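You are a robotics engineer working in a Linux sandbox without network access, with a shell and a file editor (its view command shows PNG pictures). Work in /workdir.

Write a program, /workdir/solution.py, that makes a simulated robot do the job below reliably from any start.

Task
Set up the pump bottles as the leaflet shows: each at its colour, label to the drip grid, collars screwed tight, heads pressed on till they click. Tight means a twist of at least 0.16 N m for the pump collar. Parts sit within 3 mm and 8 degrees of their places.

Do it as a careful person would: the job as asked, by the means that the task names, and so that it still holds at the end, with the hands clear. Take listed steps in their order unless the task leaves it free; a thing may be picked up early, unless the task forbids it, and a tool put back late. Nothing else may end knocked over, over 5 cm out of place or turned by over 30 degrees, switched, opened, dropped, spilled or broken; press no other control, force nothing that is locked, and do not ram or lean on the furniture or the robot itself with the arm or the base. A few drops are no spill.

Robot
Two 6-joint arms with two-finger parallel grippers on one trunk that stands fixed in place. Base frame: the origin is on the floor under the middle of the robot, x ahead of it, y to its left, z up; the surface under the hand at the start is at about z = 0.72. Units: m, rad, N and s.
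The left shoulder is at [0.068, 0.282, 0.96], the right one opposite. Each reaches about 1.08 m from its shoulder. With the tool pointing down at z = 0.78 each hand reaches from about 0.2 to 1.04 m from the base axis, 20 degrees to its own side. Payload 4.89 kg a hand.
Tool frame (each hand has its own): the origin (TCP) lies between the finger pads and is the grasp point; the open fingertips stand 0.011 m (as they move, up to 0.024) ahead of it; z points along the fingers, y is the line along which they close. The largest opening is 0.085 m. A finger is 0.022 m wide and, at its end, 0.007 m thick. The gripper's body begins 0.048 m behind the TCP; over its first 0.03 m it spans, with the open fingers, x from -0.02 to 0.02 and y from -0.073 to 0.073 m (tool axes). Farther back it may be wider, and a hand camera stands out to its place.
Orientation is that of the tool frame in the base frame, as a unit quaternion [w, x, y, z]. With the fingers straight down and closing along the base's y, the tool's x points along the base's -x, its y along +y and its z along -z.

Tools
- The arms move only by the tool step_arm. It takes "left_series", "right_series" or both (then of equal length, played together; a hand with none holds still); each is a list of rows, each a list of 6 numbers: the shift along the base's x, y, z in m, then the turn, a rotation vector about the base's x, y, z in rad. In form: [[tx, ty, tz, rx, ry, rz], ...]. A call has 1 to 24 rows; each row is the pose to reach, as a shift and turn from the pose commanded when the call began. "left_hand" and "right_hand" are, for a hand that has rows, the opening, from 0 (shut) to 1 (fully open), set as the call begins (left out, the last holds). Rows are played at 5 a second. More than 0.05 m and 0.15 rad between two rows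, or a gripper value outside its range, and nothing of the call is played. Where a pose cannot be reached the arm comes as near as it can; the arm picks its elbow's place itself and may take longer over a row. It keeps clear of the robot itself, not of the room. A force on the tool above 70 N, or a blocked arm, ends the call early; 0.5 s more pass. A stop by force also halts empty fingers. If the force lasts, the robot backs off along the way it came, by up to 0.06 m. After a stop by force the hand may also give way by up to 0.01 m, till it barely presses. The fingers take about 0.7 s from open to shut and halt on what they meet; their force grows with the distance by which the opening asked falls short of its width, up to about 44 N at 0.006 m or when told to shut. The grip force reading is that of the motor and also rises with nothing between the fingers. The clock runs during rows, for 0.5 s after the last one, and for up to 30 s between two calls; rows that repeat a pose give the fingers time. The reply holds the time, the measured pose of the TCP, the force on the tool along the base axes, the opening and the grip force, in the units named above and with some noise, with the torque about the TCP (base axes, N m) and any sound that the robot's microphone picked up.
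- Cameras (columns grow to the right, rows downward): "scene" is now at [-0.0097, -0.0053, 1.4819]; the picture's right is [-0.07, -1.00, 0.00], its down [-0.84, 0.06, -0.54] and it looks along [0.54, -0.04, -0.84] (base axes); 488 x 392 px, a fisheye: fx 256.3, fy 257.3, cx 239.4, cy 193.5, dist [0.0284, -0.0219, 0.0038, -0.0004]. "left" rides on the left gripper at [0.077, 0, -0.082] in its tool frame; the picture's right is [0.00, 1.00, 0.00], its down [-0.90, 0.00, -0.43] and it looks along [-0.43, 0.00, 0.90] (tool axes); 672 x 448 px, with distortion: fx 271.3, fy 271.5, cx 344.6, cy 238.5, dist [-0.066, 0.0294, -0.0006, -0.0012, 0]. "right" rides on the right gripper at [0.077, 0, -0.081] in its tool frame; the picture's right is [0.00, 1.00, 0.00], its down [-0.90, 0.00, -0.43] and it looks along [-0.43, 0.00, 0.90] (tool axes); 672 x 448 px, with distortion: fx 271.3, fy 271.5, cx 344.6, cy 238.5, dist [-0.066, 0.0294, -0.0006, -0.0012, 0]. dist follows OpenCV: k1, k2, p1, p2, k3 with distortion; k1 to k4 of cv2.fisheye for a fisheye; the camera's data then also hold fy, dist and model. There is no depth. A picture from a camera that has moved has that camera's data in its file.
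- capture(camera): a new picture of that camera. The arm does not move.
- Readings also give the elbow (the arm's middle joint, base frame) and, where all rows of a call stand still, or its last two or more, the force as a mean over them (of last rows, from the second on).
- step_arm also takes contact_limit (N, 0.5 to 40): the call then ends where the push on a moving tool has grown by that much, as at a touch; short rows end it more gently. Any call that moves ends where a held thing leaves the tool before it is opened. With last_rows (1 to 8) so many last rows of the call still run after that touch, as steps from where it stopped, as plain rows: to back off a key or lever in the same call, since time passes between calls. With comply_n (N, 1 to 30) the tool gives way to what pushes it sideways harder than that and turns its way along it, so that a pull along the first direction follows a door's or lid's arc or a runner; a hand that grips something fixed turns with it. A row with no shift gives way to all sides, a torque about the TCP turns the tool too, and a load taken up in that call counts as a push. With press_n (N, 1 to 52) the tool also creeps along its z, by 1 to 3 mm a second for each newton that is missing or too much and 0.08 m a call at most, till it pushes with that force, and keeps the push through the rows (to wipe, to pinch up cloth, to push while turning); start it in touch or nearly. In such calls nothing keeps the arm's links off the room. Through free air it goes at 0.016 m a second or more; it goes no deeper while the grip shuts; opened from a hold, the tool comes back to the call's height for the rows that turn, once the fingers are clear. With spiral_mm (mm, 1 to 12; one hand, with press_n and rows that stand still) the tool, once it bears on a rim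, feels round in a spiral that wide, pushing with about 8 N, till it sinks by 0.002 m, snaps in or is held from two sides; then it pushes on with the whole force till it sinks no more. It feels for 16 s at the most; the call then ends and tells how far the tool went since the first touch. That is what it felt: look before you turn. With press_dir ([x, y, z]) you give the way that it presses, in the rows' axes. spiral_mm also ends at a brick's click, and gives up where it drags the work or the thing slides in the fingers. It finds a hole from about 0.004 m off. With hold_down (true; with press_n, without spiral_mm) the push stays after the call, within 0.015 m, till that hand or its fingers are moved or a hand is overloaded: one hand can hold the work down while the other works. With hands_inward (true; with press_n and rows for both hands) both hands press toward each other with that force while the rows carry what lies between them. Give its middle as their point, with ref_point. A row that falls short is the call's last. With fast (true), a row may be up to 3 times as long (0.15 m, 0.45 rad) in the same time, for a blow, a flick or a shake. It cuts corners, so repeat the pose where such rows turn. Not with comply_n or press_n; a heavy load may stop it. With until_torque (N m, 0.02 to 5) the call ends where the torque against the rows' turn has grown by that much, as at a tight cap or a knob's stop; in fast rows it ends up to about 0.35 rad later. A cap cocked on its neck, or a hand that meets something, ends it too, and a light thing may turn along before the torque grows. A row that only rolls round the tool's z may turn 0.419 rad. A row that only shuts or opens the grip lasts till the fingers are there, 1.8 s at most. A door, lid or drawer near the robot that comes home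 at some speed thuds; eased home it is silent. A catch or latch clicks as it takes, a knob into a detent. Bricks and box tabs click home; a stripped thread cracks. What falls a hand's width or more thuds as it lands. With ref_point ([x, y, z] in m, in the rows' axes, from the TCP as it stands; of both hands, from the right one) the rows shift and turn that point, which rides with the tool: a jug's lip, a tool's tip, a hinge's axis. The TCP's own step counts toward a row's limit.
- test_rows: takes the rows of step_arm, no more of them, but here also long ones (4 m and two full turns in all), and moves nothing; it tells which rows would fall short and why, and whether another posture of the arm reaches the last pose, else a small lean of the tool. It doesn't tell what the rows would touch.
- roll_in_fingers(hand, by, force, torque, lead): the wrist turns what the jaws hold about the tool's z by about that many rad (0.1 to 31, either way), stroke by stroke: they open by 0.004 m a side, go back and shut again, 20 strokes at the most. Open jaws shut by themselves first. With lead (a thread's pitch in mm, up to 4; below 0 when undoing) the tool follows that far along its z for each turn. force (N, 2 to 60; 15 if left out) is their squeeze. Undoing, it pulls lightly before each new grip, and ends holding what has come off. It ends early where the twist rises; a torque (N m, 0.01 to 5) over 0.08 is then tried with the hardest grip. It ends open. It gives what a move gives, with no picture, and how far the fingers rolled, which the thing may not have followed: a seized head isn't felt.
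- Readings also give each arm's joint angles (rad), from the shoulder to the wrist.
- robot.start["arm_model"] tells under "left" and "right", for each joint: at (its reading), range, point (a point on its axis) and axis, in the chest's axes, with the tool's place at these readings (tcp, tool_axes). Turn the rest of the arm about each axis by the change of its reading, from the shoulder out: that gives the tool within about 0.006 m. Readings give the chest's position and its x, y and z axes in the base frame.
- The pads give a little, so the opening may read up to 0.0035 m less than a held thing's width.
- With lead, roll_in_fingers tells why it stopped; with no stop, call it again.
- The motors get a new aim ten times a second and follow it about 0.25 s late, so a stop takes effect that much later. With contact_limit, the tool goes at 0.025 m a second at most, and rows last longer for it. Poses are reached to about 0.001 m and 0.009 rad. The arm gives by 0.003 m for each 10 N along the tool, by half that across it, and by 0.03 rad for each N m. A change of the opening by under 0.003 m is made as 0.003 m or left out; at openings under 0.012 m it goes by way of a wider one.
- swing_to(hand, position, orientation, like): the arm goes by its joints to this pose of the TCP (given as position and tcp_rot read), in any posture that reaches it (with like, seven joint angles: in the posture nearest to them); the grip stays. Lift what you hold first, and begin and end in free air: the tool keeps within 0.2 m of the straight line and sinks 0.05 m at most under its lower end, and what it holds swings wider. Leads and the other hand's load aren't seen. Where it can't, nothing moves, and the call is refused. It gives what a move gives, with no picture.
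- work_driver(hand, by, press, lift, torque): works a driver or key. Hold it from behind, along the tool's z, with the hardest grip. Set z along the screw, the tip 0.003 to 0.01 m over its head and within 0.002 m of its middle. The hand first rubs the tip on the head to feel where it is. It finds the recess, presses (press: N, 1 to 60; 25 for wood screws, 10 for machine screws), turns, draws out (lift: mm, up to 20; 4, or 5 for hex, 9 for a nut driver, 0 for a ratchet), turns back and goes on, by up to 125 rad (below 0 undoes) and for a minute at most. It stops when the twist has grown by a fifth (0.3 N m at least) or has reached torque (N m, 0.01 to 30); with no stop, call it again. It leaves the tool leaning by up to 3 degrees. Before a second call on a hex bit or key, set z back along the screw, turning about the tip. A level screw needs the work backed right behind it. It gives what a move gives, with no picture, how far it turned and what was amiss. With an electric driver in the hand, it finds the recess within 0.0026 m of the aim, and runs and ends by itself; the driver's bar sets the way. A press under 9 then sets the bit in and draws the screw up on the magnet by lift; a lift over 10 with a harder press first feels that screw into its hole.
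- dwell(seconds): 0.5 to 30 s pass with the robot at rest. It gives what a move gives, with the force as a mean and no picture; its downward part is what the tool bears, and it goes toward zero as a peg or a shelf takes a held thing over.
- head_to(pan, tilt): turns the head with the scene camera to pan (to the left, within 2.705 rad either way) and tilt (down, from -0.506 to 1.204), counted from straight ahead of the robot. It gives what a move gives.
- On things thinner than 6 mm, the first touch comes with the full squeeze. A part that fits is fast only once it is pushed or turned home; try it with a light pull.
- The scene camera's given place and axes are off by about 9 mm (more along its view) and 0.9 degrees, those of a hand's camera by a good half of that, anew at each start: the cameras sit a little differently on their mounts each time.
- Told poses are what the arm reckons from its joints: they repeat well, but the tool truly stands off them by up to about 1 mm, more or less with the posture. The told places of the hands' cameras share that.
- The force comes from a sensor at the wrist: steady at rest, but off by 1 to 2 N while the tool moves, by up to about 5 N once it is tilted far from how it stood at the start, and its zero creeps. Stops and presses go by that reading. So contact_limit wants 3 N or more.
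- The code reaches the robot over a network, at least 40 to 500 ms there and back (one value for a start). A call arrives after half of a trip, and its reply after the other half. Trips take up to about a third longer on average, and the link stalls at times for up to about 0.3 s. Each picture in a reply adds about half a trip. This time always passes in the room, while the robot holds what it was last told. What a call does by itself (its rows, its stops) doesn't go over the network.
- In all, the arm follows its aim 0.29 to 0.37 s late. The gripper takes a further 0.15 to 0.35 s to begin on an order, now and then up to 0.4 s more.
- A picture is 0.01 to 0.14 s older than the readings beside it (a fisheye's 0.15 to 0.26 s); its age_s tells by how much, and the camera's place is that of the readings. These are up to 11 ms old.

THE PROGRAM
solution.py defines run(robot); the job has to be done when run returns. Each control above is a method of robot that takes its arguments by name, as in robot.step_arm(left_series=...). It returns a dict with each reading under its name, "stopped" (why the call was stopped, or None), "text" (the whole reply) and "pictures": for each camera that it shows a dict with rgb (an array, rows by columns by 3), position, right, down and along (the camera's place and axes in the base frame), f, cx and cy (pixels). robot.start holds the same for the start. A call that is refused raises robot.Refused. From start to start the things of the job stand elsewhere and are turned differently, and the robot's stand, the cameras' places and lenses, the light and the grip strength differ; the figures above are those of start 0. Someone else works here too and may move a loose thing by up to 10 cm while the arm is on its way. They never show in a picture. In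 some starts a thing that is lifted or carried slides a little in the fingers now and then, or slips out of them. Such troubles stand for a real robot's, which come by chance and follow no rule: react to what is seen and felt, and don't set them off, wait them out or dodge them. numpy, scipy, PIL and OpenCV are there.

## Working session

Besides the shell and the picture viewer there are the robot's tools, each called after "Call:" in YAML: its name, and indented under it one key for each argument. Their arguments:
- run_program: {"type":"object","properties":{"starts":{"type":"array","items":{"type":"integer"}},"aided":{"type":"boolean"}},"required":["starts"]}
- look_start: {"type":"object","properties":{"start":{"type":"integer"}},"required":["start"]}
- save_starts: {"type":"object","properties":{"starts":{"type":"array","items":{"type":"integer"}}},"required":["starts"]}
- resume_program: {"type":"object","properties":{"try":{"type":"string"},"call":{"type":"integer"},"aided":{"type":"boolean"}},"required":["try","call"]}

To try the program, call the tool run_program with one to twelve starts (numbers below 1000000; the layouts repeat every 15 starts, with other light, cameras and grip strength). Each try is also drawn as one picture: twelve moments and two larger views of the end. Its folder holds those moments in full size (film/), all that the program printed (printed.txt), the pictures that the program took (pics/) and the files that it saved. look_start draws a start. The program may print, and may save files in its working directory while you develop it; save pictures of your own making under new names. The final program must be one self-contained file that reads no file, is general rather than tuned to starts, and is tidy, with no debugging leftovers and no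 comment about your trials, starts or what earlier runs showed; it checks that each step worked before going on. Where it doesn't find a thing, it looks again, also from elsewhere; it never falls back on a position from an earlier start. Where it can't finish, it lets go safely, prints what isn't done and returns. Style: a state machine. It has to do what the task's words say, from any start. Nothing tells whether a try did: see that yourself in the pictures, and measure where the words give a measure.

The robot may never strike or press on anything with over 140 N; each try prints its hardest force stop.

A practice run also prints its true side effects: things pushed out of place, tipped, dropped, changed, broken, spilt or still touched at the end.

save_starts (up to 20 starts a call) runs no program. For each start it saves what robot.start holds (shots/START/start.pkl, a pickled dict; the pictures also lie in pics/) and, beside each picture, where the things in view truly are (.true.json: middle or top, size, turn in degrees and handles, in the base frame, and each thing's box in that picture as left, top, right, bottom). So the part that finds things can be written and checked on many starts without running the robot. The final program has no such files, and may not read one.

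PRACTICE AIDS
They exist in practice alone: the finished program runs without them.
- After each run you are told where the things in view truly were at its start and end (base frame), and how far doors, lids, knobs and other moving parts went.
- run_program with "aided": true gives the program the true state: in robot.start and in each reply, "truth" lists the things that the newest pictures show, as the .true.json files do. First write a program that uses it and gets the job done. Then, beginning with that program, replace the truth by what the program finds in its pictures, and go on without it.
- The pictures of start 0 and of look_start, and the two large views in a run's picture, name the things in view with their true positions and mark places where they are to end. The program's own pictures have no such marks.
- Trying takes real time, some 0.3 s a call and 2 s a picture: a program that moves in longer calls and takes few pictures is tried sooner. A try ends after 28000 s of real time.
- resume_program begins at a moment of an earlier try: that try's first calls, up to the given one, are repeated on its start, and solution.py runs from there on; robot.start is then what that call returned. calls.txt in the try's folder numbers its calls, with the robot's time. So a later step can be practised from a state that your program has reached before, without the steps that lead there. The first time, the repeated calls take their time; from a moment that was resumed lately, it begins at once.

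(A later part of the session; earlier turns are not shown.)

```bash
cd /workdir && cat src/f_job.py
```

```text
# ----------------------------------------------------------------------------------------------
# How each kind of thing is taken, and where it goes
# ----------------------------------------------------------------------------------------------

@dataclass(eq=False)
class Kind:
    """Lengths are in mm and angles in degrees; of several choices the first are liked best."""
    name: str
    shape: Shape
    look: Look
    tumbled: Tumbled
    period: float           # the turn after which it looks the same
    width: float            # between the pads
    tips: tuple             # how far above its origin the fingertips stay: low, or high enough for a tray's rim
    headings: tuple         # of the tool, in the thing's frame
    lift: float             # how far it is drawn straight up
    entry: float            # how far above its seat it begins to go on or in
    loose_at: float = 0     # how far above its seat it may stop while it isn't fastened
    tilts: tuple = (0, 5, -5, 10, -10, 15, 20, 25, 30, 35, 40)
    offsets: tuple = (0,)   # of the grip, along its x axis
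    overlap: float = 0      # how far at least slanting fingertips reach past its axis, so as not to squeeze it out
    down_at: float = 3.5    # how far above its seat it may seem to be when it is in
    mark: Clue = None       # the clue that tells it from its empty seat, if its look's first one doesn't

    def grip(self, heading=90, tilt=0, tips=None):
        """The tool's pose in the thing's frame."""
        axes, slope = tool_axes(heading * DEG, tilt * DEG), np.sin(tilt * DEG)
        past = turn(EZ * heading * DEG) @ EX * np.sign(slope) * max(9 * abs(slope), self.overlap)
        point = EZ * ((tips or self.tips[0]) + 11 * abs(slope)) + past
        return Pose(point * MM - axes[:, 2] * fingertip(self.width * MM), axes)

    def spins(self, step):
        """The turns, in its own frame, after which it looks the same."""
        return [Pose().spun(spin * DEG) for spin in np.arange(0, 360, max(self.period, step))]

    def rolled(self, pose):
        """The poses that look different to which it can roll between the pads."""
        return [pose @ Pose().spun(spin * DEG) for spin in (range(-40, 41, 10) if self.period == 360 else (0,))]

    def shows(self, view, fit):
        """Whether a fit at its seat is borne out by its edges alone, or by them and its colour."""
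        return fit.support > (0.38 if (self.mark or self.look.clues[0]).at(view, fit.pose) > 0.5 else 0.7)

    def turned_like(self, pose, other):
        """Of the poses that look the same, the one that is turned most like the other."""
        change = (other.inverse() @ pose).yaw
        return pose @ Pose().spun(wrap(change, self.period * DEG) - change)


ROUND = 0.01
GRID_KIND = Kind("drip grid", GRID, GRID_LOOK, GRID_TUMBLED, period=180, width=36, tips=(7, 11.7), headings=(180,),
                 lift=30, entry=4.6, tilts=(0, 10, -10, 20, -20, 30, -30, 40, -40, -50), offsets=(0, 40, -40, 78, -78))
BOTTLE_KINDS = {
    colour: Kind(f"{colour} bottle", BOTTLE, bottle_look(colour), bottle_tumbled(colour), period=360, width=24,
                 tips=(99.5,), headings=(130, 115, 145, 100, 160, 85, 175, 70, 190, 45, 215), lift=30,
                 entry=STAND_TOP - STAND_FLOOR, tilts=tuple(range(20, 66, 5)), overlap=7.5) for colour in COLOURS}
INSERT_KIND = Kind("insert", INSERT, INSERT_LOOK, INSERT_TUMBLED, period=ROUND, width=14, tips=(4.5,), headings=(90,),
                   lift=95, entry=84, down_at=6)
COLLAR_KIND = Kind("collar", COLLAR_TOP, COLLAR_LOOK, COLLAR_TUMBLED, period=ROUND, width=32, tips=(3, 11.9),
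                   headings=(90,), lift=25, entry=STEM_TOP - COLLAR_SEAT, loose_at=THREAD_START - COLLAR_SEAT,
                   mark=Clue("grey", ring(13.5, 17), [], 1.5))
HEAD_KIND = Kind("head", HEAD, HEAD_LOOK, HEAD_TUMBLED, period=360, width=21, tips=(2, 12.5),
                 headings=(90, 75, 105, 60, 120), lift=25, entry=STEM_TOP - HEAD_SEAT, loose_at=5)
KINDS = (GRID_KIND, *BOTTLE_KINDS.values(), INSERT_KIND, COLLAR_KIND, HEAD_KIND)


@dataclass(eq=False)
class Thing:
    kind: Kind
    pose: Pose
    astray: bool = False    # it doesn't stand upright on a floor
    views: tuple = ()       # in which it was last seen from near
    in_the_way: bool = False

    @property
    def shape(self):
        return self.kind.tumbled.shape if self.astray else self.kind.shape

    @property
    def middle(self):
        return self.pose.at(self.shape.middle)

    @property
    def skin(self):
        return self.pose.at(self.shape.skin)

    def distance(self, other):
        return np.linalg.norm(self.middle - other.middle)

    def fit(self, views, screens):
        if self.astray:
            tumbled = self.kind.tumbled
            return ranked([tumbled.fit_level(self.pose, views, screens), tumbled.fit(self.pose, views, screens)])[0]
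        return fit_shape(self.kind.look.shape, self.pose, views, standing(self.pose, height=2 * MM), screens=screens)


@dataclass(eq=False)
class Step:
    """One thing to be put in its place. The place is in the stand's frame, the seat is that far above it (mm)."""
    name: str
    kind: Kind
    place: Pose
    height: float = 0.0
    fastened: bool = False
    done: bool = False

    @property
    def seat(self):
        return self.place.raised(self.height * MM)


def leaflet_steps(tab_colours):
    pockets = {colour: Pose(np.array([x, POCKET_Y, STAND_FLOOR]) * MM) for colour, x in zip(tab_colours, POCKET_X)}
    steps = [Step("drip grid in its frame", GRID_KIND, Pose(np.array([0, GRID_Y, STAND_FLOOR]) * MM))]
    steps += [Step(f"{colour} bottle at its tab", BOTTLE_KINDS[colour], place) for colour, place in pockets.items()]
    for kind, height, how in ((INSERT_KIND, BOTTLE_HEIGHT, "in"), (COLLAR_KIND, COLLAR_SEAT, "tight on"),
                              (HEAD_KIND, HEAD_SEAT, "clicked onto")):
        steps += [Step(f"{kind.name} {how} the {colour} bottle", kind, place, height)
                  for colour, place in pockets.items()]
    return steps


LYING, UPTURNED = 50 * DEG, 130 * DEG     # the leans from which a thing counts as such
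RIGHTING_TILTS = (45, 60, 30, -60, -45, -75)


def gape(width):
    """The opening with which the fingers come and go."""
    return width + 9 * MM


def swivelled(tool, angle):
    """The tool's pose, turned about the vertical between its pads."""
    pads = tool.at(EZ * 15 * MM)
    return Pose(pads, turn(EZ * angle)) @ tool.shifted(-pads)


@dataclass(eq=False)
class Plan:
    """A way to take a thing."""
    cost: float
    pose: Pose          # of the thing, turned as it will be seated
    grip: Pose          # the tool's pose in the thing's frame
    width: float        # between the pads
    rest: Pose = None   # how it is to stand on a floor, if it can't go straight to its seat
    leeway: object = 0  # the level shift, if any, that brings it out from under the rack
    swivel: float = 0   # how far the thing swings round as the fingers shut on it
    room: float = None  # around the hand as it takes the thing

    @property
    def take(self):
        return swivelled(self.pose @ self.grip, self.swivel)

    @property
    def gape(self):
        return gape(self.width + 35 * MM * abs(self.swivel))


class Planner:
    """Chooses how to take one kind of thing to a seat, among these obstacles and not at the shunned poses."""

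    def __init__(self, kind, seat, obstacles, shunned):
        self.kind, self.seat, self.shunned = kind, seat, shunned
        self.trays = [pose for shape, pose in obstacles if shape is TRAY]
        self.points = np.vstack([pose.at(shape.skin) for shape, pose in obstacles])

    def clearance(self, opening, tool, leeway=0):
        """The least room, up to 20 mm, that the hand and the wrist have on the way to a pose and from it."""
        gripper, joints = gripper_shape(round(opening, 3), True), Posture(tool).joints
        points = self.points[self.points[:, 2] > gripper.lowest(tool)]
        rooms = [min(cdist(points, joints).min(initial=1), joints[:, 2].min() - TRAY_Z) - JOINT_RADIUS,
                 tool.at(gripper.skin[gripper.skin[:, 2] < -15 * MM])[:, 2].min() - TRAY_Z]
        points, out = points[np.linalg.norm(points - tool.p, axis=1) < 0.2], tool.shifted(leeway)
        way = (tool, backed(tool, 0.015).shifted(leeway / 2), backed(out, 0.03), backed(out, 0.06),
               out.raised(0.04), out.raised(0.08))
        return min(rooms + [-gripper.depth(pose.local(points)).max(initial=-20 * MM) for pose in way])

    def covered(self, shape, pose):
        """Whether something stands in the way of lifting a thing straight up."""
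        skin = pose.at(shape.skin)
        above = self.points[self.points[:, 2] > skin[:, 2].max() + 30 * MM]
        return cdist(above[:, :2], skin[:, :2]).min(initial=1) < 3 * MM

    def usual_ways(self, pose):
        """Grips with which a thing that is about upright goes straight to its seat."""
        kind = self.kind
        choices = map(enumerate, (kind.headings, kind.tilts, kind.tips))
        for (h, heading), (t, tilt), (k, tips) in itertools.product(*choices):
            for offset, spin in itertools.product(kind.offsets, kind.spins(15)):
                grip = kind.grip(heading, tilt, tips).shifted(EX * offset * MM)
                yield Plan(0.4 * h + 0.5 * t + 6 * k + abs(offset) / 5, pose @ spin, grip, kind.width * MM)

    def righting_ways(self, pose):
        """Grips with which a thing that lies can be stood up, or one that stands on its head laid down."""
        tips = self.kind.tips[:1]
        if pose.lean > UPTURNED:
            yield from self.ways(pose, {30: -60, -60: 30}, tips)
        elif self.kind is not INSERT_KIND:
            yield from self.ways(pose, {tilt: tilt for tilt in RIGHTING_TILTS}, tips)
        else:
            for plan in self.ways(pose, {tilt: tilt for tilt in RIGHTING_TILTS}, tips):
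                for spin in self.kind.spins(30):
                    yield Plan(plan.cost, pose @ spin, spin.inverse() @ plan.grip, plan.width)

    def shifting_ways(self, pose):
        """Grips with which a thing can only be moved, as it is, to where there is more room."""
        kind = self.kind
        if LYING < pose.lean < UPTURNED:
            tilts = {tilt + side: tilt for tilt in (0, 15, 30, -15, -30, 39, 46) for side in (-90, 90)}
            for swivel in (0, 0.25, -0.25, 0.5, -0.5) if kind.shape is BOTTLE else (0,):
                yield from self.ways(pose, tilts, np.arange(kind.tips[0], kind.shape.low[2] / MM, -33), swivel=swivel)
        elif kind not in (INSERT_KIND, GRID_KIND):
            yield from self.ways(pose, {tilt: tilt for tilt in (0, 15, 30, 40, -30, -45, -55, -62)}, kind.tips)

    def ducking_ways(self, pose):
        """Slanting grips, also with the very tips, with which a thing can be drawn out from under the rack."""
        tilts = {tilt: tilt for tilt in (25, 32, 38, 43, -45, -55)}
        for plan in self.ways(pose, tilts, self.kind.tips, 5) if pose.lean < LYING else self.shifting_ways(pose):
            back = -unit(plan.take.R[:, 2] * (1, 1, 0))
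            for short in (0, 6) if plan.take.R[2, 2] > -0.92 else ():
                grip = pose.inverse() @ plan.take.shifted(back * short * MM)
                yield replace(plan, cost=plan.cost + short, grip=grip, leeway=back * 60 * MM)

    def ways(self, pose, tilts, all_tips, step=15, swivel=0):
        """Grips on a thing in any pose. The tilts lead from the tool's tilt on the thing to that at putting it down."""
        kind, shape = self.kind, self.kind.tumbled.shape
        frame, headings = upturned(shape) if pose.lean > UPTURNED else Pose(), range(0, 360, step)
        if LYING < pose.lean < UPTURNED:
            level = np.arctan2(pose.R[2, 1], pose.R[2, 0]) / DEG
            headings = [level + aside for aside in (0, 180, -25, 25, 155, 205)] + [0, 90, 180, 270]
        corners = lattice((-11, 11), (-20, 20), fingertip(kind.width * MM) / MM) * MM
        for heading, (t, tilt), tips in itertools.product(headings, enumerate(tilts), all_tips):
            take = pose @ frame @ kind.grip(heading, tilt, tips)
            take = take.raised(max(shape.lowest(pose) + 1.5 * MM - take.at(corners)[:, 2].min(), 0))
            if take.R[2, 2] < -0.3 and reachable(swivelled(take, swivel), 0):
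                for grip, width in self.pinch(pose.inverse() @ take):
                    rest = Pose(R=tool_axes(0, tilts[tilt] * DEG)) @ grip.inverse()
                    rest = rest.shifted(-np.r_[rest.at(shape.middle)[:2], shape.lowest(rest)])
                    awkward = rest.at(shape.middle)[2] + np.linalg.norm(grip.p - shape.middle) / 3
                    cost = 0.3 * t + 10 * abs(take.R[2, 1]) + awkward / (5 * MM) + 30 * abs(swivel)
                    yield Plan(cost, pose, grip, width, rest, swivel=swivel)

    def pinch(self, grip):
        """The grip centred on what lies between the pads, and the width of that; nothing if they can't hold it."""
        tip = fingertip(self.kind.width * MM) / MM
        points = lattice(np.arange(-11, 12, 2), np.arange(-40, 40, 0.5), tip - np.arange(0, 30, 1.5)) * MM
        met = points[self.kind.tumbled.shape.depth(grip.at(points)) > -0.25 * MM]
        if len(met):
            first, last = (met[np.abs(met[:, 1] - y) < 0.7 * MM].mean(0) for y in (met[:, 1].min(), met[:, 1].max()))
            width = np.ptp(met[:, 1])
            widest = self.kind.width + 1.5 if self.kind.loose_at else 50
            if self.kind.width - 1.5 < width / MM < widest and unit(last - first)[1] > 0.95:
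                yield grip @ Pose(EY * (first + last) / 2), width

    def best(self, ways):
        """The best of the ways that the arm can follow, with room for the hand, or None."""
        kind, plans = self.kind, []
        for plan in ways:
            take, put = plan.take, self.seat @ plan.grip
            if reachable(take, kind.lift * MM) and (plan.rest or reachable(put, (kind.entry + 10) * MM)):
                failures = sum(take.distance(other) < 4 * MM and take.angle(other) < 0.4 for other in self.shunned)
                plan.cost += abs(Posture(take).roll) + 4 * failures
                plans.append(plan)
        while plans:
            plan = min(plans, key=lambda plan: plan.cost)
            if plan.room is None:
                plan.room = self.clearance(plan.gape, plan.take, plan.leeway)
                plan.cost += max(12 - plan.room / MM, 0) ** 2 / 8
                if plan.room > 0:
                    continue
            elif self.layby(plan) if plan.rest else self.clearance(plan.gape, self.seat @ plan.grip) > 1 * MM:
                return plan
            plans.remove(plan)
        return None

    def onward(self, pose):
        """The best way to bring the thing from this pose to its seat, or nearer to standing upright."""
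        return self.best(self.usual_ways(pose) if pose.lean < LYING else self.righting_ways(pose))

    def aside(self, pose):
        return self.best(self.shifting_ways(pose))
< truncated lines 284-667 >
...fit in fits), key=pose.distance), pose)
        moved = thing.pose.distance(pose) > 6 * MM or thing.pose.angle(pose) > 12 * DEG
        return State.APPROACH if moved else State.GRASP

    def sweep(self):
        """The hand has no room to take the thing: push it into the open with the shut fingertips."""
        arm, thing = self.arm, self.thing
        way = self.planner().sweep(thing.shape, thing.pose)
        if way is None:
            return State.MAKE_ROOM
        start, end = way
        self.hover(start, 0)
        free = arm.move(backed(start, 0.03), stride=8 * MM, contact_limit=5)
        if free and arm.move(start, stride=3 * MM, contact_limit=4):
            arm.move(end, stride=4 * MM, contact_limit=6)
            thing.pose = thing.pose.shifted(arm.pose.p - start.p)
            arm.move(arm.pose.shifted(unit(start.p - end.p) * 4 * MM), rest=0)
        arm.move(backed(arm.pose, 0.04), stride=0.01)
        return State.LOOK_AROUND

    def make_room(self):
        """The thing can't be pushed either: carry a neighbour that hems it in to a free place."""
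        hemmed = self.thing
        for thing in sorted(self.loose, key=hemmed.distance):
            if thing is not hemmed and cdist(thing.skin, hemmed.skin).min() < 40 * MM:
                self.step, self.thing = self.waiting(thing.kind)[0], thing
                if self.planner().aside(thing.pose):
                    thing.in_the_way = True
                    return State.APPROACH
        print(f"No way to take the {hemmed.kind.name} where it is.")
        return State.SURVEY

    def grasp(self):
        """Look again from just above the thing; then come down, shut the fingers and lift it."""
        arm, thing, kind, plan = self.arm, self.thing, self.thing.kind, self.plan
        plan.pose = thing.pose
        free = arm.move(backed(plan.take, 0.03).shifted(plan.leeway), stride=8 * MM, contact_limit=5)
        view = arm.look()
        near, both = (thing.fit(views, self.obstacles()) for views in ([view], [*thing.views, view]))
        thing.views = ()
        if free and near.support > 0.5 and both.support > 0.5 and both.pose.distance(thing.pose) < 6 * MM:
            thing.pose = kind.turned_like(both.pose, thing.pose)
            sag = min((z - thing.pose.p[2] for z in kind.look.floors), key=abs)
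            plan.pose = thing.pose = thing.pose.raised(0.7 * sag if abs(sag) < 1.5 * MM and not thing.astray else 0)
            free = arm.move(plan.take, stride=4 * MM, contact_limit=5)
            if free:
                plan.grip = thing.pose.inverse() @ swivelled(arm.pose, -plan.swivel)
                self.taken_at = arm.pose.shifted(plan.leeway)
                arm.set_fingers(0)
                self.holding = self.still_holding()
                if self.holding:
                    arm.move(self.taken_at.raised(kind.lift * MM), stride=15 * MM, rest=0)
                    return State.CARRY if self.still_holding() else State.RECOVER
                arm.set_fingers(plan.gape)
        if not free:
            self.shunned.append(plan.take)
        arm.move(backed(arm.pose, 0.04).shifted(plan.leeway))
        return State.APPROACH

    def set_down(self):
        """Put the thing into a tray, turned up if it had fallen, from where it can be taken the usual way."""
        arm, thing, plan = self.arm, self.thing, self.plan
        layby = self.planner().layby(plan)
        if layby is None:
            return State.PUT_BACK
        self.travel(self.over(layby @ plan.grip))
        if not self.still_holding():
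            return State.RECOVER
        before = plan.grip
        self.follow_load(arm.look())
        if plan.grip.angle(before) > 8 * DEG:
            return State.SET_DOWN
        put = layby @ plan.grip
        arm.move(put.raised(0.02))
        free_push = arm.push
        arm.move(put.raised(-5 * MM), stride=2 * MM, contact_limit=4)
        arm.ease(free_push)
        arm.set_fingers(plan.gape)
        self.holding = thing.in_the_way = False
        thing.pose, thing.astray = layby, layby.lean > 10 * DEG
        arm.move(backed(arm.pose, 0.04), stride=0.01)
        return State.CHOOSE

    def carry(self):
        """Bring the thing high over its seat and see whether the stand is still there."""
        if self.plan.rest:
            return State.SET_DOWN
        self.travel(self.over(self.stand @ self.step.seat @ self.plan.grip))
        if not self.still_holding():
            return State.RECOVER
        view, before = self.arm.look(), self.stand
        self.follow_load(view)
        if not self.follow_stand(view):
            return State.SURVEY
        return State.SEAT if self.stand.distance(before) < 15 * MM else State.CARRY

    def seat(self):
        """Line the thing up just over its seat, lower it until it touches, and let go if it is in."""
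        arm, kind = self.arm, self.step.kind
        above = (self.stand @ self.step.seat @ self.plan.grip).raised((kind.entry + 10) * MM)
        if not arm.move(above, stride=10 * MM, contact_limit=8):
            return State.CARRY
        view, before = arm.look(), self.stand
        self.follow_load(view)
        if not self.follow_stand(view) or self.stand.distance(before) > 6 * MM:
            return State.CARRY
        seat = self.seat_in(self.step, view, self.load())
        put = seat @ self.plan.grip
        arm.move(put.raised((kind.entry + 3) * MM), stride=4 * MM)
        free_push = arm.push

        def stands_proud(height=max(kind.loose_at, 1.5)):
            return (arm.pose.p[2] - put.p[2]) / MM > height + 2

        if kind.entry > 20:
            arm.move(put.raised((kind.loose_at + 6) * MM), stride=4 * MM, rest=0, contact_limit=4)
        if not arm.reply["stopped"]:
            arm.move(put.raised(-3 * MM), stride=1 * MM, contact_limit=4)
        if stands_proud() and self.visits[State.SEAT] > 1 and self.still_holding():
            arm.rest(press_n=8, press_dir=DOWN, spiral_mm=2)
        if kind is HEAD_KIND and not stands_proud(kind.entry):
            self.step.fastened = self.work_on(seat, put)
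        if not self.still_holding():
            return State.RECOVER
        if stands_proud():
            arm.move(arm.pose.raised(put.p[2] + (kind.entry + 10) * MM - arm.pose.p[2]), stride=10 * MM)
            return State.SEAT
        arm.ease(free_push)
        arm.set_fingers(self.plan.gape)
        self.holding = self.thing.astray = False
        return State.VERIFY

    def verify(self):
        """Look at what was done. A collar or a head is never taken off again: the bottle would come with it."""
        step, kind = self.step, self.step.kind
        self.arm.move(backed(self.arm.pose, 0.04), stride=0.02, rest=0)
        seat, fit = self.examine(step)
        if fit is None:
            self.thing.pose, step.fastened = seat, False
            return State.LOOK_AROUND
        pose = self.thing.pose = kind.turned_like(fit.pose, seat)
        down = pose.p[2] + pose.lean * kind.shape.high[0] < seat.p[2] + kind.down_at * MM
        if kind is HEAD_KIND and abs(wrap(pose.yaw - seat.yaw)) > 4.5 * DEG:
            self.thing.pose = Pose.upright(*seat.p[:2], pose.p[2], pose.yaw)
            return State.ALIGN
        if kind.loose_at:
            self.thing.pose = seat.raised(pose.p[2] - seat.p[2])
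            if not (step.fastened and down):
                step.fastened = False
                return State.TIGHTEN if kind is COLLAR_KIND else State.PRESS
            if not self.collar().fastened:
                return State.RETIGHTEN
        elif not down or pose.level_distance(seat) > 2.2 * MM or pose.angle(seat) > 6 * DEG:
            return State.APPROACH
        step.done = True
        self.loose.remove(self.thing)
        self.visits.clear()
        self.shunned.clear()
        return State.CHOOSE

    # ---- fastening

    def tighten(self):
        """Run the collar down in strokes with a light grip, slowly near its seat, then twist it tight."""
        arm, collar = self.arm, self.thing.pose
        if not self.straddle(collar):
            return State.VERIFY
        height = arm.pose.p[2]
        quick = (collar.p[2] - (self.stand @ self.step.seat).p[2] - 1.6 * MM) / THREAD_LEAD
        turned = 0.0
        while turned < 36 and not self.step.fastened:
            arm.roll(STROKE_END - arm.wrist, height - arm.pose.p[2])
            arm.move(Pose((*collar.p[:2], height), arm.pose.R))
            free_push, free_twist = arm.push, arm.twist
            arm.set_fingers(COLLAR_TOUCHED)
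            seated = False
            while not seated and arm.wrist > 0.2 - STROKE_END:
                start = arm.wrist
                angle = min(start + STROKE_END, quick - turned if turned < quick - 0.1 else 0.9)
                sink = angle * THREAD_LEAD + (1 * MM if arm.push - free_push < 2 else 0)
                ran = arm.roll(-angle, -sink, 0.4 if turned < quick - 0.1 else 0.04, until_torque=0.08)
                turned += start - arm.wrist
                seated = not ran or arm.twist - free_twist > 0.12
            if seated:
                self.step.fastened = self.twist_tight(free_push, free_twist)
                turned += 1
            height = arm.pose.p[2]
            arm.ease(free_push)
            arm.set_fingers(COLLAR_FREE)
        return State.VERIFY

    def straddle(self, collar):
        """Lower the open fingers around a collar on its bottle; tells whether they got there."""
        take = collar.raised(1 * MM) @ COLLAR_KIND.grip()
        self.arm.move(take.raised(0.05), opening=COLLAR_FREE, rest=0)
        return self.arm.move(take, stride=5 * MM, contact_limit=5)

    def twist_tight(self, free_push, free_twist):
        """With the hardest grip, bearing down to steady the stand, turn in small steps; tells whether it is tight."""
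        arm = self.arm
        arm.set_fingers(0)
        arm.move(arm.pose.raised(-GIVE * np.clip(7 - arm.push + free_push, 0, 7)))
        for _ in range(25):
            twist = arm.twist - free_twist
            if twist > TIGHT or arm.wrist < -2.95:
                break
            arm.roll(-0.012 if twist > 0.1 else -0.02)
        return arm.twist - free_twist > TIGHT

    def work_on(self, seat, put):
        """Press the held head onto its stem, easing it on with slight twists; tells whether it clicked."""
        arm, twists = self.arm, np.outer((1, 1, 0, -1, -1, 0) * 2, (0, 0, 0, 0, 0, 0.08))
        self.collar().fastened = False
        arm.rest(4, press_n=10, press_dir=DOWN)
        for force in (15, 18, 18, 20, 20, 22):
            if not arm.heard_click and arm.pose.p[2] > put.p[2] - 1 * MM:
                arm.step(twists, press_n=force, press_dir=DOWN, ref_point=(seat.p - arm.pose.p).tolist())
        return arm.heard_click

    def align(self):
        """Turn the head on its stem until its spout faces the grid."""
        arm, head = self.arm, self.thing.pose
        self.collar().fastened = False
        take = head.raised(2 * MM) @ HEAD_KIND.grip()
        arm.move(take.raised(0.025), opening=gape(HEAD_KIND.width * MM))
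        if arm.move(take, stride=4 * MM, contact_limit=5):
            arm.set_fingers(0)
            arm.roll(wrap(self.stand.yaw - head.yaw), pace=0.06, until_torque=0.15)
            arm.set_fingers(gape(HEAD_KIND.width * MM))
        return State.VERIFY

    def press(self):
        """Push the head home with the shut fingertips, harder and harder until it clicks."""
        arm, reach = self.arm, HEAD.high[2] + fingertip(0)
        self.collar().fastened = False
        touch = Pose(self.thing.pose.at(EZ * reach), tool_axes(self.stand.yaw + np.pi / 2))
        home = (self.stand @ self.step.seat).p[2] + reach
        arm.move(touch.raised(0.025), rest=0)
        arm.move(touch.raised(6 * MM), opening=0, rest=5)
        free_push = arm.push
        arm.move(touch.raised(-4 * MM), stride=2 * MM, contact_limit=4)
        for force in (20, 30, 40, 52):
            if not self.step.fastened:
                arm.rest(6, press_n=force)
                self.step.fastened = arm.heard_click or arm.pose.p[2] < home + 1.5 * MM
        arm.ease(free_push)
        return State.VERIFY

    def retighten(self):
        """Work on a head can jolt its collar loose: twist the collar tight once more."""
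        arm, collar = self.arm, self.collar()
        height = (self.stand @ collar.seat).p[2]
        if self.straddle(Pose.upright(*self.thing.pose.p[:2], height, self.stand.yaw + 10 * DEG)):
            free_push = arm.push
            collar.fastened = self.twist_tight(free_push, arm.twist)
            arm.ease(free_push)
            arm.set_fingers(COLLAR_FREE)
        return State.VERIFY

    # ---- troubles and the end

    def recover(self):
        """After a stopped move: go on with what is still held, else see where it has got to."""
        arm = self.arm
        arm.rest()
        dropped = self.holding and not self.still_holding()
        if dropped and arm.opening > 3 * MM:
            return State.PUT_BACK
        if dropped:
            self.holding = False
            self.thing.pose = arm.pose @ self.plan.grip.inverse()
            if self.thing.pose.level_distance(self.stand @ self.step.seat) < 15 * MM:
                return State.VERIFY
        elif not self.holding and self.plan:
            arm.set_fingers(max(arm.opening, self.plan.gape))
        arm.move(within_reach(arm.pose.raised(0.04).shifted(self.plan.leeway if self.plan else 0)), stride=0.02)
        return State.CARRY if self.holding else State.LOOK_AROUND if dropped else State.SURVEY

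    def put_back(self):
        """The thing has shifted in the fingers or has nowhere to go: lower it where it was taken, and let go."""
        arm = self.arm
        self.shunned.append(self.taken_at)
        self.travel(within_reach(self.taken_at.raised((self.thing.kind.lift + 30) * MM)))
        arm.move(self.taken_at.raised(-4 * MM), stride=3 * MM, contact_limit=4)
        arm.set_fingers(gape(max(arm.opening, self.plan.width)))
        self.holding = False
        arm.move(backed(arm.pose, 0.04), stride=0.01)
        return State.LOOK_AROUND

    def inspect(self):
        """See that the grid and the heads are still there, and take the hand away."""
        self.thing = None
        for step in self.steps:
            if step.kind in (GRID_KIND, HEAD_KIND) and self.examine(step)[1] is None:
                step.done = step.fastened = False
                return State.SURVEY
        self.arm.move(within_reach(self.arm.pose.raised(CLEAR_Z - self.arm.pose.p[2])))
        return State.DONE

    def give_up(self):
        """Put back what is held and take the hand away."""
        arm = self.arm
        if self.holding:
            self.put_back()
        elif self.plan:
            arm.set_fingers(max(arm.opening, self.plan.gape))
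        arm.move(within_reach(arm.pose.raised(max(CLEAR_Z - arm.pose.p[2], 0.04))))
        return State.DONE


def run(robot):
    Job(robot).run()
```

```bash
cd /workdir && sed -n 280,480p src/f_job.py
```

```text
        return self.best(self.usual_ways(pose) if pose.lean < LYING else self.righting_ways(pose))

    def aside(self, pose):
        return self.best(self.shifting_ways(pose))

    def plan(self, pose):
        lifting = None if self.covered(self.kind.tumbled.shape, pose) else self.onward(pose) or self.aside(pose)
        return lifting or self.best(self.ducking_ways(pose))

    def layby(self, plan):
        """A pose in a tray in which the thing can be put down and from which it can be taken again, or None."""
        spots = np.reshape([tray.at(lattice((-70, -35, 0, 35, 70), (-90, -45, 0, 45, 90), 4) * MM)
                            for tray in self.trays], (-1, 3))
        choices = []
        for spot, room in zip(spots, cdist(spots[:, :2], self.points[:, :2]).min(1)):
            for pose in (Pose.upright(*spot, yaw * DEG) @ plan.rest for yaw in range(0, 360, 30)):
                put = pose @ plan.grip
                if room > 40 * MM and reachable(put, 0.1):
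                    cost = 8 * np.linalg.norm(spot - SHOULDER) - 25 * min(room, 0.08) + 0.3 * abs(Posture(put).roll)
                    choices.append((cost, pose))
        for _, pose in sorted(choices, key=lambda choice: choice[0])[:120]:
            if self.clearance(plan.gape, pose @ plan.grip) > 6 * MM and self.onward(pose):
                return pose
        return None

    def free_shifts(self, shape, pose):
        """The level shifts in which a thing runs into nothing, those that lead into the open first."""
        middle = pose.at(shape.middle)
        points = self.points[np.linalg.norm(self.points - middle, axis=1) < 0.2]

        def overlap(shift):
            return shape.depth(pose.local(points - shift)).max(initial=-1)

        def gain(shift):
            return cdist([middle + shift + EZ * 40 * MM], points).min(initial=0.09) - 0.2 * np.linalg.norm(shift)

        shifts = [turn(EZ * way * DEG) @ EX * length * MM for way in range(0, 360, 15) for length in (25, 45, 70)]
        allowed = max(overlap(0) + 0.5 * MM, -4 * MM)
        shifts = [shift for shift in shifts if all(overlap(shift * k / 10) < allowed for k in range(1, 11))]
        return sorted(shifts, key=gain, reverse=True)

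    def sweep(self, shape, pose):
        """The poses between which the shut fingertips can push a low thing into the open, or None."""
        skin, alone = pose.at(shape.skin), Planner(self.kind, self.seat, [(shape, pose)], [])
        shifts = self.free_shifts(shape, pose)[:16] if np.ptp(skin[:, 2]) < 60 * MM else []
        for share, shift in itertools.product((0.5, 0.3, 0.7, 0.1, 0.9), shifts):
            ahead = unit(shift)
            across = skin @ np.cross(EZ, ahead)
            lane = skin[np.abs(across - across.min() - share * np.ptp(across)) < 4 * MM]
            back = np.r_[lane[(lane @ ahead).argmin(), :2], max(skin[:, 2].min(), TRAY_Z) + 4 * MM]
            for gap, tilt, aside in itertools.product((20, 16, 12), (0, 15, -15, 30, -30), (0, 180, 90, -90)):
                tip = back - ahead * gap * MM + EZ * 11 * MM * np.sin(abs(tilt) * DEG)
                axes = tool_axes(np.arctan2(ahead[1], ahead[0]) + aside * DEG, tilt * DEG)
                start = Pose(tip, axes) @ Pose(-EZ * fingertip(0))
                end = start.shifted(shift + ahead * (gap - 10) * MM)
                rooms = (planner.clearance(0, tool) for planner, tool in ((alone, start), (self, start), (self, end)))
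                if reachable(start, 0.04) and reachable(end, 0.04) and all(room > 2.5 * MM for room in rooms):
                    return start, end
        return None


DOWN = [0, 0, -1]
CLEAR_Z = 1.08                  # of the TCP, above everything on the table
TABLE_CIRCLE = (0.7, 0.1), 0.6  # the part of the table that the arm can serve
MOST_VISITS = 12                # of one state for one step
TIGHT = 0.27                    # N m, with a margin over the twist that is asked
COLLAR_FREE = 42 * MM           # the opening at which the fingers turn around a collar,
COLLAR_TOUCHED = 30 * MM        # and that at which they grip it lightly
STROKE_END = 2.6                # of the wrist's last joint, either way


class State(enum.Enum):
    PARK = enum.auto()
    SURVEY = enum.auto()
    CALIBRATE = enum.auto()
    TAKE_STOCK = enum.auto()
    CHOOSE = enum.auto()
    LOOK_AROUND = enum.auto()
    APPROACH = enum.auto()
    SWEEP = enum.auto()
    MAKE_ROOM = enum.auto()
    GRASP = enum.auto()
    SET_DOWN = enum.auto()
    CARRY = enum.auto()
    SEAT = enum.auto()
    VERIFY = enum.auto()
    TIGHTEN = enum.auto()
    ALIGN = enum.auto()
    PRESS = enum.auto()
    RETIGHTEN = enum.auto()
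    RECOVER = enum.auto()
    PUT_BACK = enum.auto()
    INSPECT = enum.auto()
    GIVE_UP = enum.auto()
    DONE = enum.auto()


class Job:
    """Each state has the method of its name, which returns the next state."""

    def __init__(self, robot):
        self.robot, self.arm = robot, Arm(robot, "left")
        self.visits = Counter()
        self.views = []         # of the last survey
        self.stand = None       # its pose
        self.furniture = []     # shapes and poses of the trays and the leaflet
        self.holes = []         # of the rack: where inserts were seen to hang, the latest first
        self.loose = []         # the things that lie about
        self.steps = []
        self.step = None        # the one in hand
        self.thing = None       # the thing for that step
        self.plan = None        # how that thing is taken
        self.holding = False
        self.taken_at = None    # the tool's pose as it took what it holds
        self.shunned = []       # poses of the tool at which a grasp failed

    def run(self):
        state = State.PARK
        while state is not State.DONE:
            self.visits[state] += 1
            if self.visits[state] > MOST_VISITS:
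                state = State.GIVE_UP
            try:
                state = getattr(self, state.name.lower())()
            except (Stopped, self.robot.Refused) as trouble:
                print(f"Interrupted in {state.name}: {trouble}")
                state = State.DONE if state is State.GIVE_UP else State.RECOVER
        undone = [step.name for step in self.steps if not step.done] if self.steps else ["all; the stand wasn't found"]
        print("Not done: " + "; ".join(undone) if undone else "The pump bottles are set up.")

    # ---- what is known

    def assembly(self):
        """The stand with all that is in its place."""
        return Assembly([(STAND, Pose())] + [(step.kind.shape, step.seat) for step in self.steps if step.done])

    def rack(self):
        """Its shape and pose, once both its outer holes are known."""
        for a, b in itertools.combinations(self.holes, 2):
            if abs(np.linalg.norm(a - b) / MM - RACK_SPAN) < 4:
                return [(RACK, Pose.upright(*(a + b) / 2, np.arctan2(b[1] - a[1], b[0] - a[0])))]
        return []

    def around(self):
        """The shapes and poses of what isn't part of the stand, without the thing being worked on."""
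        others = [(thing.shape, thing.pose) for thing in self.loose if thing is not self.thing]
        return self.furniture + self.rack() + others

    def obstacles(self):
        return [(shape, self.stand @ place) for shape, place in self.assembly().parts] + self.around()

    def load(self):
        return [(self.thing.shape, self.arm.pose @ self.plan.grip.inverse())] if self.holding else []

    def planner(self):
        return Planner(self.step.kind, self.stand @ self.step.seat, self.obstacles(), self.shunned)

    def safe_height(self, tool):
        """The height of the TCP at which the hand and its load pass over what stands on their way to a pose."""
        way, top = np.linspace(self.arm.pose.p, tool.p, 12), TRAY_Z + BOTTLE_HEIGHT * MM
        for shape, pose in self.obstacles():
            points = pose.at(shape.skin)
            if shape is LEAFLET:
                points = points[cdist(points[:, :2], way[:, :2]).min(1) < 0.1]
            top = points[:, 2].max(initial=top)
        carried = [(shape, self.plan.grip.inverse()) for shape, _ in self.load()]
        carried.append((gripper_shape(0.03, True), Pose()))
        lowest = min(shape.lowest(Pose(R=at.R) @ place) for at in (tool, self.arm.pose) for shape, place in carried)
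        return top + 25 * MM - lowest

    def over(self, tool):
        """The pose at the safe height, or where it is if that is higher, as far as the arm reaches."""
        return within_reach(tool.raised(max(self.safe_height(tool) - tool.p[2], 0)))

    def travel(self, goal, **options):
        self.arm.travel(goal, self.safe_height(goal), **options)

    def hover(self, tool, opening):
        """Go to where the fingers can come down to a pose."""
        self.travel(within_reach(backed(tool, max(self.safe_height(tool) - tool.p[2], 0.04))), opening=opening)

    def collar(self):
        """The step of the collar on the bottle that is being worked on."""
        return next(step for step in self.steps if step.kind is COLLAR_KIND and step.place is self.step.place)

    def still_holding(self):
        return abs(self.arm.opening - self.plan.width) < 4 * MM

    def waiting(self, kind):
        return [step for step in self.steps if step.kind is kind and not step.done]

    def missing(self, kind):
        """How many things of a kind are needed and not known."""
        return len(self.waiting(kind)) - sum(thing.kind is kind for thing in self.loose)

    def search(self, kind, views, centre, radius, fallen=False, hints=()):
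        """Add the missing things of a kind that stand within a circle, and on request those that have fallen there."""
        if not self.missing(kind):
            return
        fits = find(kind.look, views, centre, radius, self.obstacles())
        found = [(fit.support + 0.1, Thing(kind, fit.pose)) for fit in fits]
```

```bash
cd /workdir && sed -n 480,672p src/f_job.py
```

```text
        found = [(fit.support + 0.1, Thing(kind, fit.pose)) for fit in fits]
        if fallen and sum(fit.support > 0.8 for fit in fits) < self.missing(kind):
            fits = kind.tumbled.find(views, centre, radius, self.obstacles(), [*hints, *(fit.pose for fit in fits)])
            found += [(fit.support, Thing(kind, fit.pose, astray=True)) for fit in fits]
            found.sort(key=lambda rated: -rated[0])
        for _, thing in found:
            if self.missing(kind) and all(thing.distance(other) > 15 * MM for other in self.loose):
                self.loose.append(thing)
                if kind is INSERT_KIND and not thing.astray:
                    self.holes.insert(0, thing.pose.p)

    def follow_stand(self, view):
        """Bring the stand's pose up to date; tells whether it was seen."""
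        look, hiding = replace(STAND_LOOK, shape=self.assembly(), support=0.5), self.around() + self.load()
        fits = [fit_shape(look.shape, self.stand, [view], standing(self.stand), screens=hiding)]
        if fits[0].support < 0.76 or fits[0].count < 150:
            fits = find(look, [view], self.stand.p, 0.15, hiding, hints=[fits[0].pose])
        if fits:
            self.stand = Pose.upright(*fits[0].pose.p, fits[0].pose.yaw)
        return bool(fits)

    def follow_load(self, view):
        """Bring the grip up to date: the thing may have slid, swung or rolled between the pads."""
        (shape, held), = self.load()
        ahead, across, along = self.arm.pose.R.T
        pads = self.arm.pose.at(EZ * 18 * MM)

        def fit(pose, play, reaches):
            return fit_shape(shape, pose, [view], [
                slide(ahead, max(play, 0.7) * MM), slide(across, 0.5 * MM), slide(along, play * MM),
                swing(across, pads, 1.5 * play * DEG), swing(ahead, pads, 0.3 * DEG),
                swing(pose.R[:, 2], pose.p, 5 * DEG)], reaches)

        def best_near(poses):
            searches = (0.7, (5, 3, 2, 1.5)), (2.5, (9, 6, 4, 2, 1.5))
            return max((fit(pose, *search) for pose in poses for search in searches), key=lambda other: other.support)

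        best, moved = fit(held, 0.25, (3, 2, 1.5)), best_near(self.thing.kind.rolled(held))
        if moved.support > best.support + 0.08:
            best = moved
        if best.support < 0.65:
            swung = best_near(Pose(pads, turn(across * angle * DEG)) @ held.shifted(along * slip * MM - pads)
                              for angle in range(-48, 49, 8) for slip in (0, 4))
            swung = best_near(self.thing.kind.rolled(swung.pose))
            if swung.support > best.support + 0.15:
                best = swung
        if best.support > 0.4:
            self.plan.grip = best.pose.inverse() @ self.arm.pose

    def seat_in(self, step, view, screens):
        """Where a step's thing belongs; a bottle has a little play in its pocket."""
        place = self.stand @ step.place
        stack = [(other.kind.shape, Pose(EZ * other.height * MM)) for other in self.steps
                 if other.done and other.place is step.place and other is not step]
        if stack:
            others = [(shape, pose) for shape, pose in self.obstacles() if pose.level_distance(place) > 5 * MM]
            fit = fit_shape(Assembly(stack), place, [view], standing(place, 0.7 * MM, 0.2 * MM), (3, 2, 1.5),
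                            others + screens)
            if fit.support > 0.5 and fit.pose.distance(place) < 2.5 * MM:
                place = Pose(fit.pose.p, place.R)
        return place.raised(step.height * MM)

    def examine(self, step):
        """Look for a step's thing at or just above its seat, from other sides too; gives the seat and a fit or None."""
        kind, sightings = step.kind, []
        for heading in (90, 130, 50):
            above = Pose((self.stand @ step.seat).p, tool_axes(self.stand.yaw + heading * DEG))
            self.travel(self.over(above), opening=FULL_OPENING)
            view = self.arm.look()
            self.follow_stand(view)
            seat = self.stand @ step.seat
            seat = self.seat_in(step, view, [(kind.shape, seat), (kind.shape, seat.raised(kind.loose_at * MM))])
            hiding = [(shape, pose.raised(-1.2 * MM)) for shape, pose in self.obstacles()
                      if shape is not kind.shape or pose.distance(seat) > 5 * MM]
            poses = [seat, *(seat @ other for other in QUARTER_TURNS)] if kind.shape is BOTTLE else kind.rolled(seat)
            for pose in (pose.raised(height * MM) for pose in poses for height in (0, 4.5, 9)):
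                freedoms = standing(pose, 0.2 * MM, 3 * MM) + [swing(axis, pose.p, 0.5 * DEG) for axis in (EX, EY)]
                fit = fit_shape(kind.shape, pose, [view], freedoms, screens=hiding)
                if kind.shows(view, fit):
                    sightings.append((seat, fit))
            if any(fit.support > 0.55 for _, fit in sightings):
                break
        return max(sightings, key=lambda sighting: sighting[1].evidence, default=(seat, None))

    # ---- getting to know the table

    def park(self):
        spare = Arm(self.robot, "right")
        spare.move(spare.pose.raised(1.1 - spare.pose.p[2]), Pose((0.35, -0.55, 1.1), spare.pose.R))
        return State.SURVEY

    def survey(self):
        """Take pictures of the whole table, each time from other places, and find the stand in them."""
        aside = (0, 10, -8)[(self.visits[State.SURVEY] - 1) % 3]
        self.views = []
        for radius, tilt, bearings in ((0.58, 0, (5, -25, -55)), (0.78, 15, (-55, -25, 5))):
            for bearing in (np.array(bearings) + aside) * DEG:
                point = (*(SHOULDER + turn(EZ * bearing) @ EX * radius)[:2], CLEAR_Z)
                self.arm.travel(Pose(point, tool_axes(bearing, tilt * DEG)), CLEAR_Z,
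                                opening=None if self.holding else FULL_OPENING)
                self.views.append(self.arm.look())
                self.views[-1].screens += self.load()
        look, freedoms = replace(STAND_LOOK, shape=self.assembly()), standing if self.steps else adrift
        fits = [fit for view in self.views for fit in find(look, [view], *TABLE_CIRCLE, freedoms=freedoms)]
        if not fits:
            return State.SURVEY
        pose = ranked(fits)[0].pose
        self.stand = Pose.upright(*pose.p[:2], TABLE_Z, pose.yaw)
        return State.CALIBRATE if not self.steps else State.CARRY if self.holding else State.TAKE_STOCK

    def calibrate(self):
        """Look at the stand from several sides to learn how the camera sits, and read its tabs."""
        close = []
        for heading, tilt in ((160, 0), (90, 25), (25, 0), (90, -10)):
            middle = self.stand.at(EZ * 25 * MM)
            self.travel(self.arm.vantage(middle, self.stand.yaw + heading * DEG, tilt * DEG, 0.24))
            close.append(self.arm.look())
        fit = calibrate_mount(self.views + close, self.stand)
        if fit.support < 0.65:
            return State.SURVEY
        self.stand, self.arm.mount = fit.pose, close[0].mount
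        tabs = self.stand.at(np.array(TABS) * MM)
        self.steps = leaflet_steps(max(itertools.permutations(COLOURS), key=lambda colours: sum(
            view.feature(colour, tab).sum() for view in close for colour, tab in zip(colours, tabs))))
        return State.TAKE_STOCK

    def take_stock(self):
        """Find all else in the survey's pictures; at a second try also what has fallen."""
        self.loose, self.thing = [], None
        self.furniture = [(look.shape, fit.pose) for look, number in ((TRAY_LOOK, 2), (LEAFLET_LOOK, 1))
                          for fit in find(look, self.views, *TABLE_CIRCLE)[:number]]
        for kind in KINDS:
            self.search(kind, self.views, *TABLE_CIRCLE)
        if self.step is None and self.visits[State.TAKE_STOCK] == 1 and any(map(self.missing, KINDS)):
            return State.SURVEY
        for kind in KINDS:
            self.search(kind, self.views, *TABLE_CIRCLE, fallen=True)
        return State.CHOOSE

    def look_around(self):
        """It isn't known where or how the thing lies: look at its last known place from three sides."""
        kind, last, middle = self.thing.kind, self.thing.pose, np.r_[self.thing.middle[:2], TABLE_Z + 30 * MM]
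        self.loose, self.thing = [thing for thing in self.loose if thing is not self.thing], None
        bearing = Posture(Pose(middle, tool_axes(0))).bearing
        bearing += (0, 25, -25)[(self.visits[State.LOOK_AROUND] - 1) % 3] * DEG
        views = []
        for aside, tilt in np.array([(-100, 0), (0, 20), (100, 0)]) * DEG:
            self.travel(self.over(self.arm.vantage(middle, bearing + aside, tilt, 0.28)), opening=FULL_OPENING)
            views.append(self.arm.look())
        self.follow_stand(min(views, key=lambda view: view.camera.level_distance(self.stand)))
        self.search(kind, views, middle, 0.24, fallen=True, hints=[last])
        for thing in self.loose:
            if not thing.views and np.linalg.norm((thing.middle - middle)[:2]) < 0.08:
                thing.views = views
        return State.CHOOSE

    # ---- taking a thing to its place

    def choose(self):
        """Take the leaflet's next step with the nearest thing that it can use, or first with one that has fallen."""
        waiting = [step for step in self.steps if not step.done]
        if not waiting:
            return State.INSPECT
        pairs = [(step, thing) for step in waiting for thing in self.loose
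                 if thing.kind is step.kind and step.kind.shape is waiting[0].kind.shape]
        if not pairs:
            return State.SURVEY
        self.step, self.thing = min(pairs, key=lambda pair: np.linalg.norm(pair[1].pose.p - SHOULDER) - pair[1].astray)
        return State.APPROACH

    def approach(self):
        """Hover over the thing and see whether it is still there."""
        thing, kind = self.thing, self.thing.kind
        if thing.astray and not thing.views:
            return State.LOOK_AROUND
        self.plan = self.planner().aside(thing.pose) if thing.in_the_way else self.planner().plan(thing.pose)
        if self.plan is None:
            return State.SWEEP if thing.views else State.LOOK_AROUND
        pose = self.plan.pose
        self.hover(self.plan.take.shifted(self.plan.leeway), self.plan.gape)
        if thing.astray:
            thing.pose = pose
            return State.GRASP
        thing.views = [self.arm.look()]
        fits = find(kind.look, thing.views, pose.p, 0.13, self.obstacles(), hints=[pose])
        if not fits:
            return State.LOOK_AROUND
        thing.pose = kind.turned_like(min((fit.pose for fit in fits), key=pose.distance), pose)
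        moved = thing.pose.distance(pose) > 6 * MM or thing.pose.angle(pose) > 12 * DEG
        return State.APPROACH if moved else State.GRASP

    def sweep(self):
        """The hand has no room to take the thing: push it into the open with the shut fingertips."""
```

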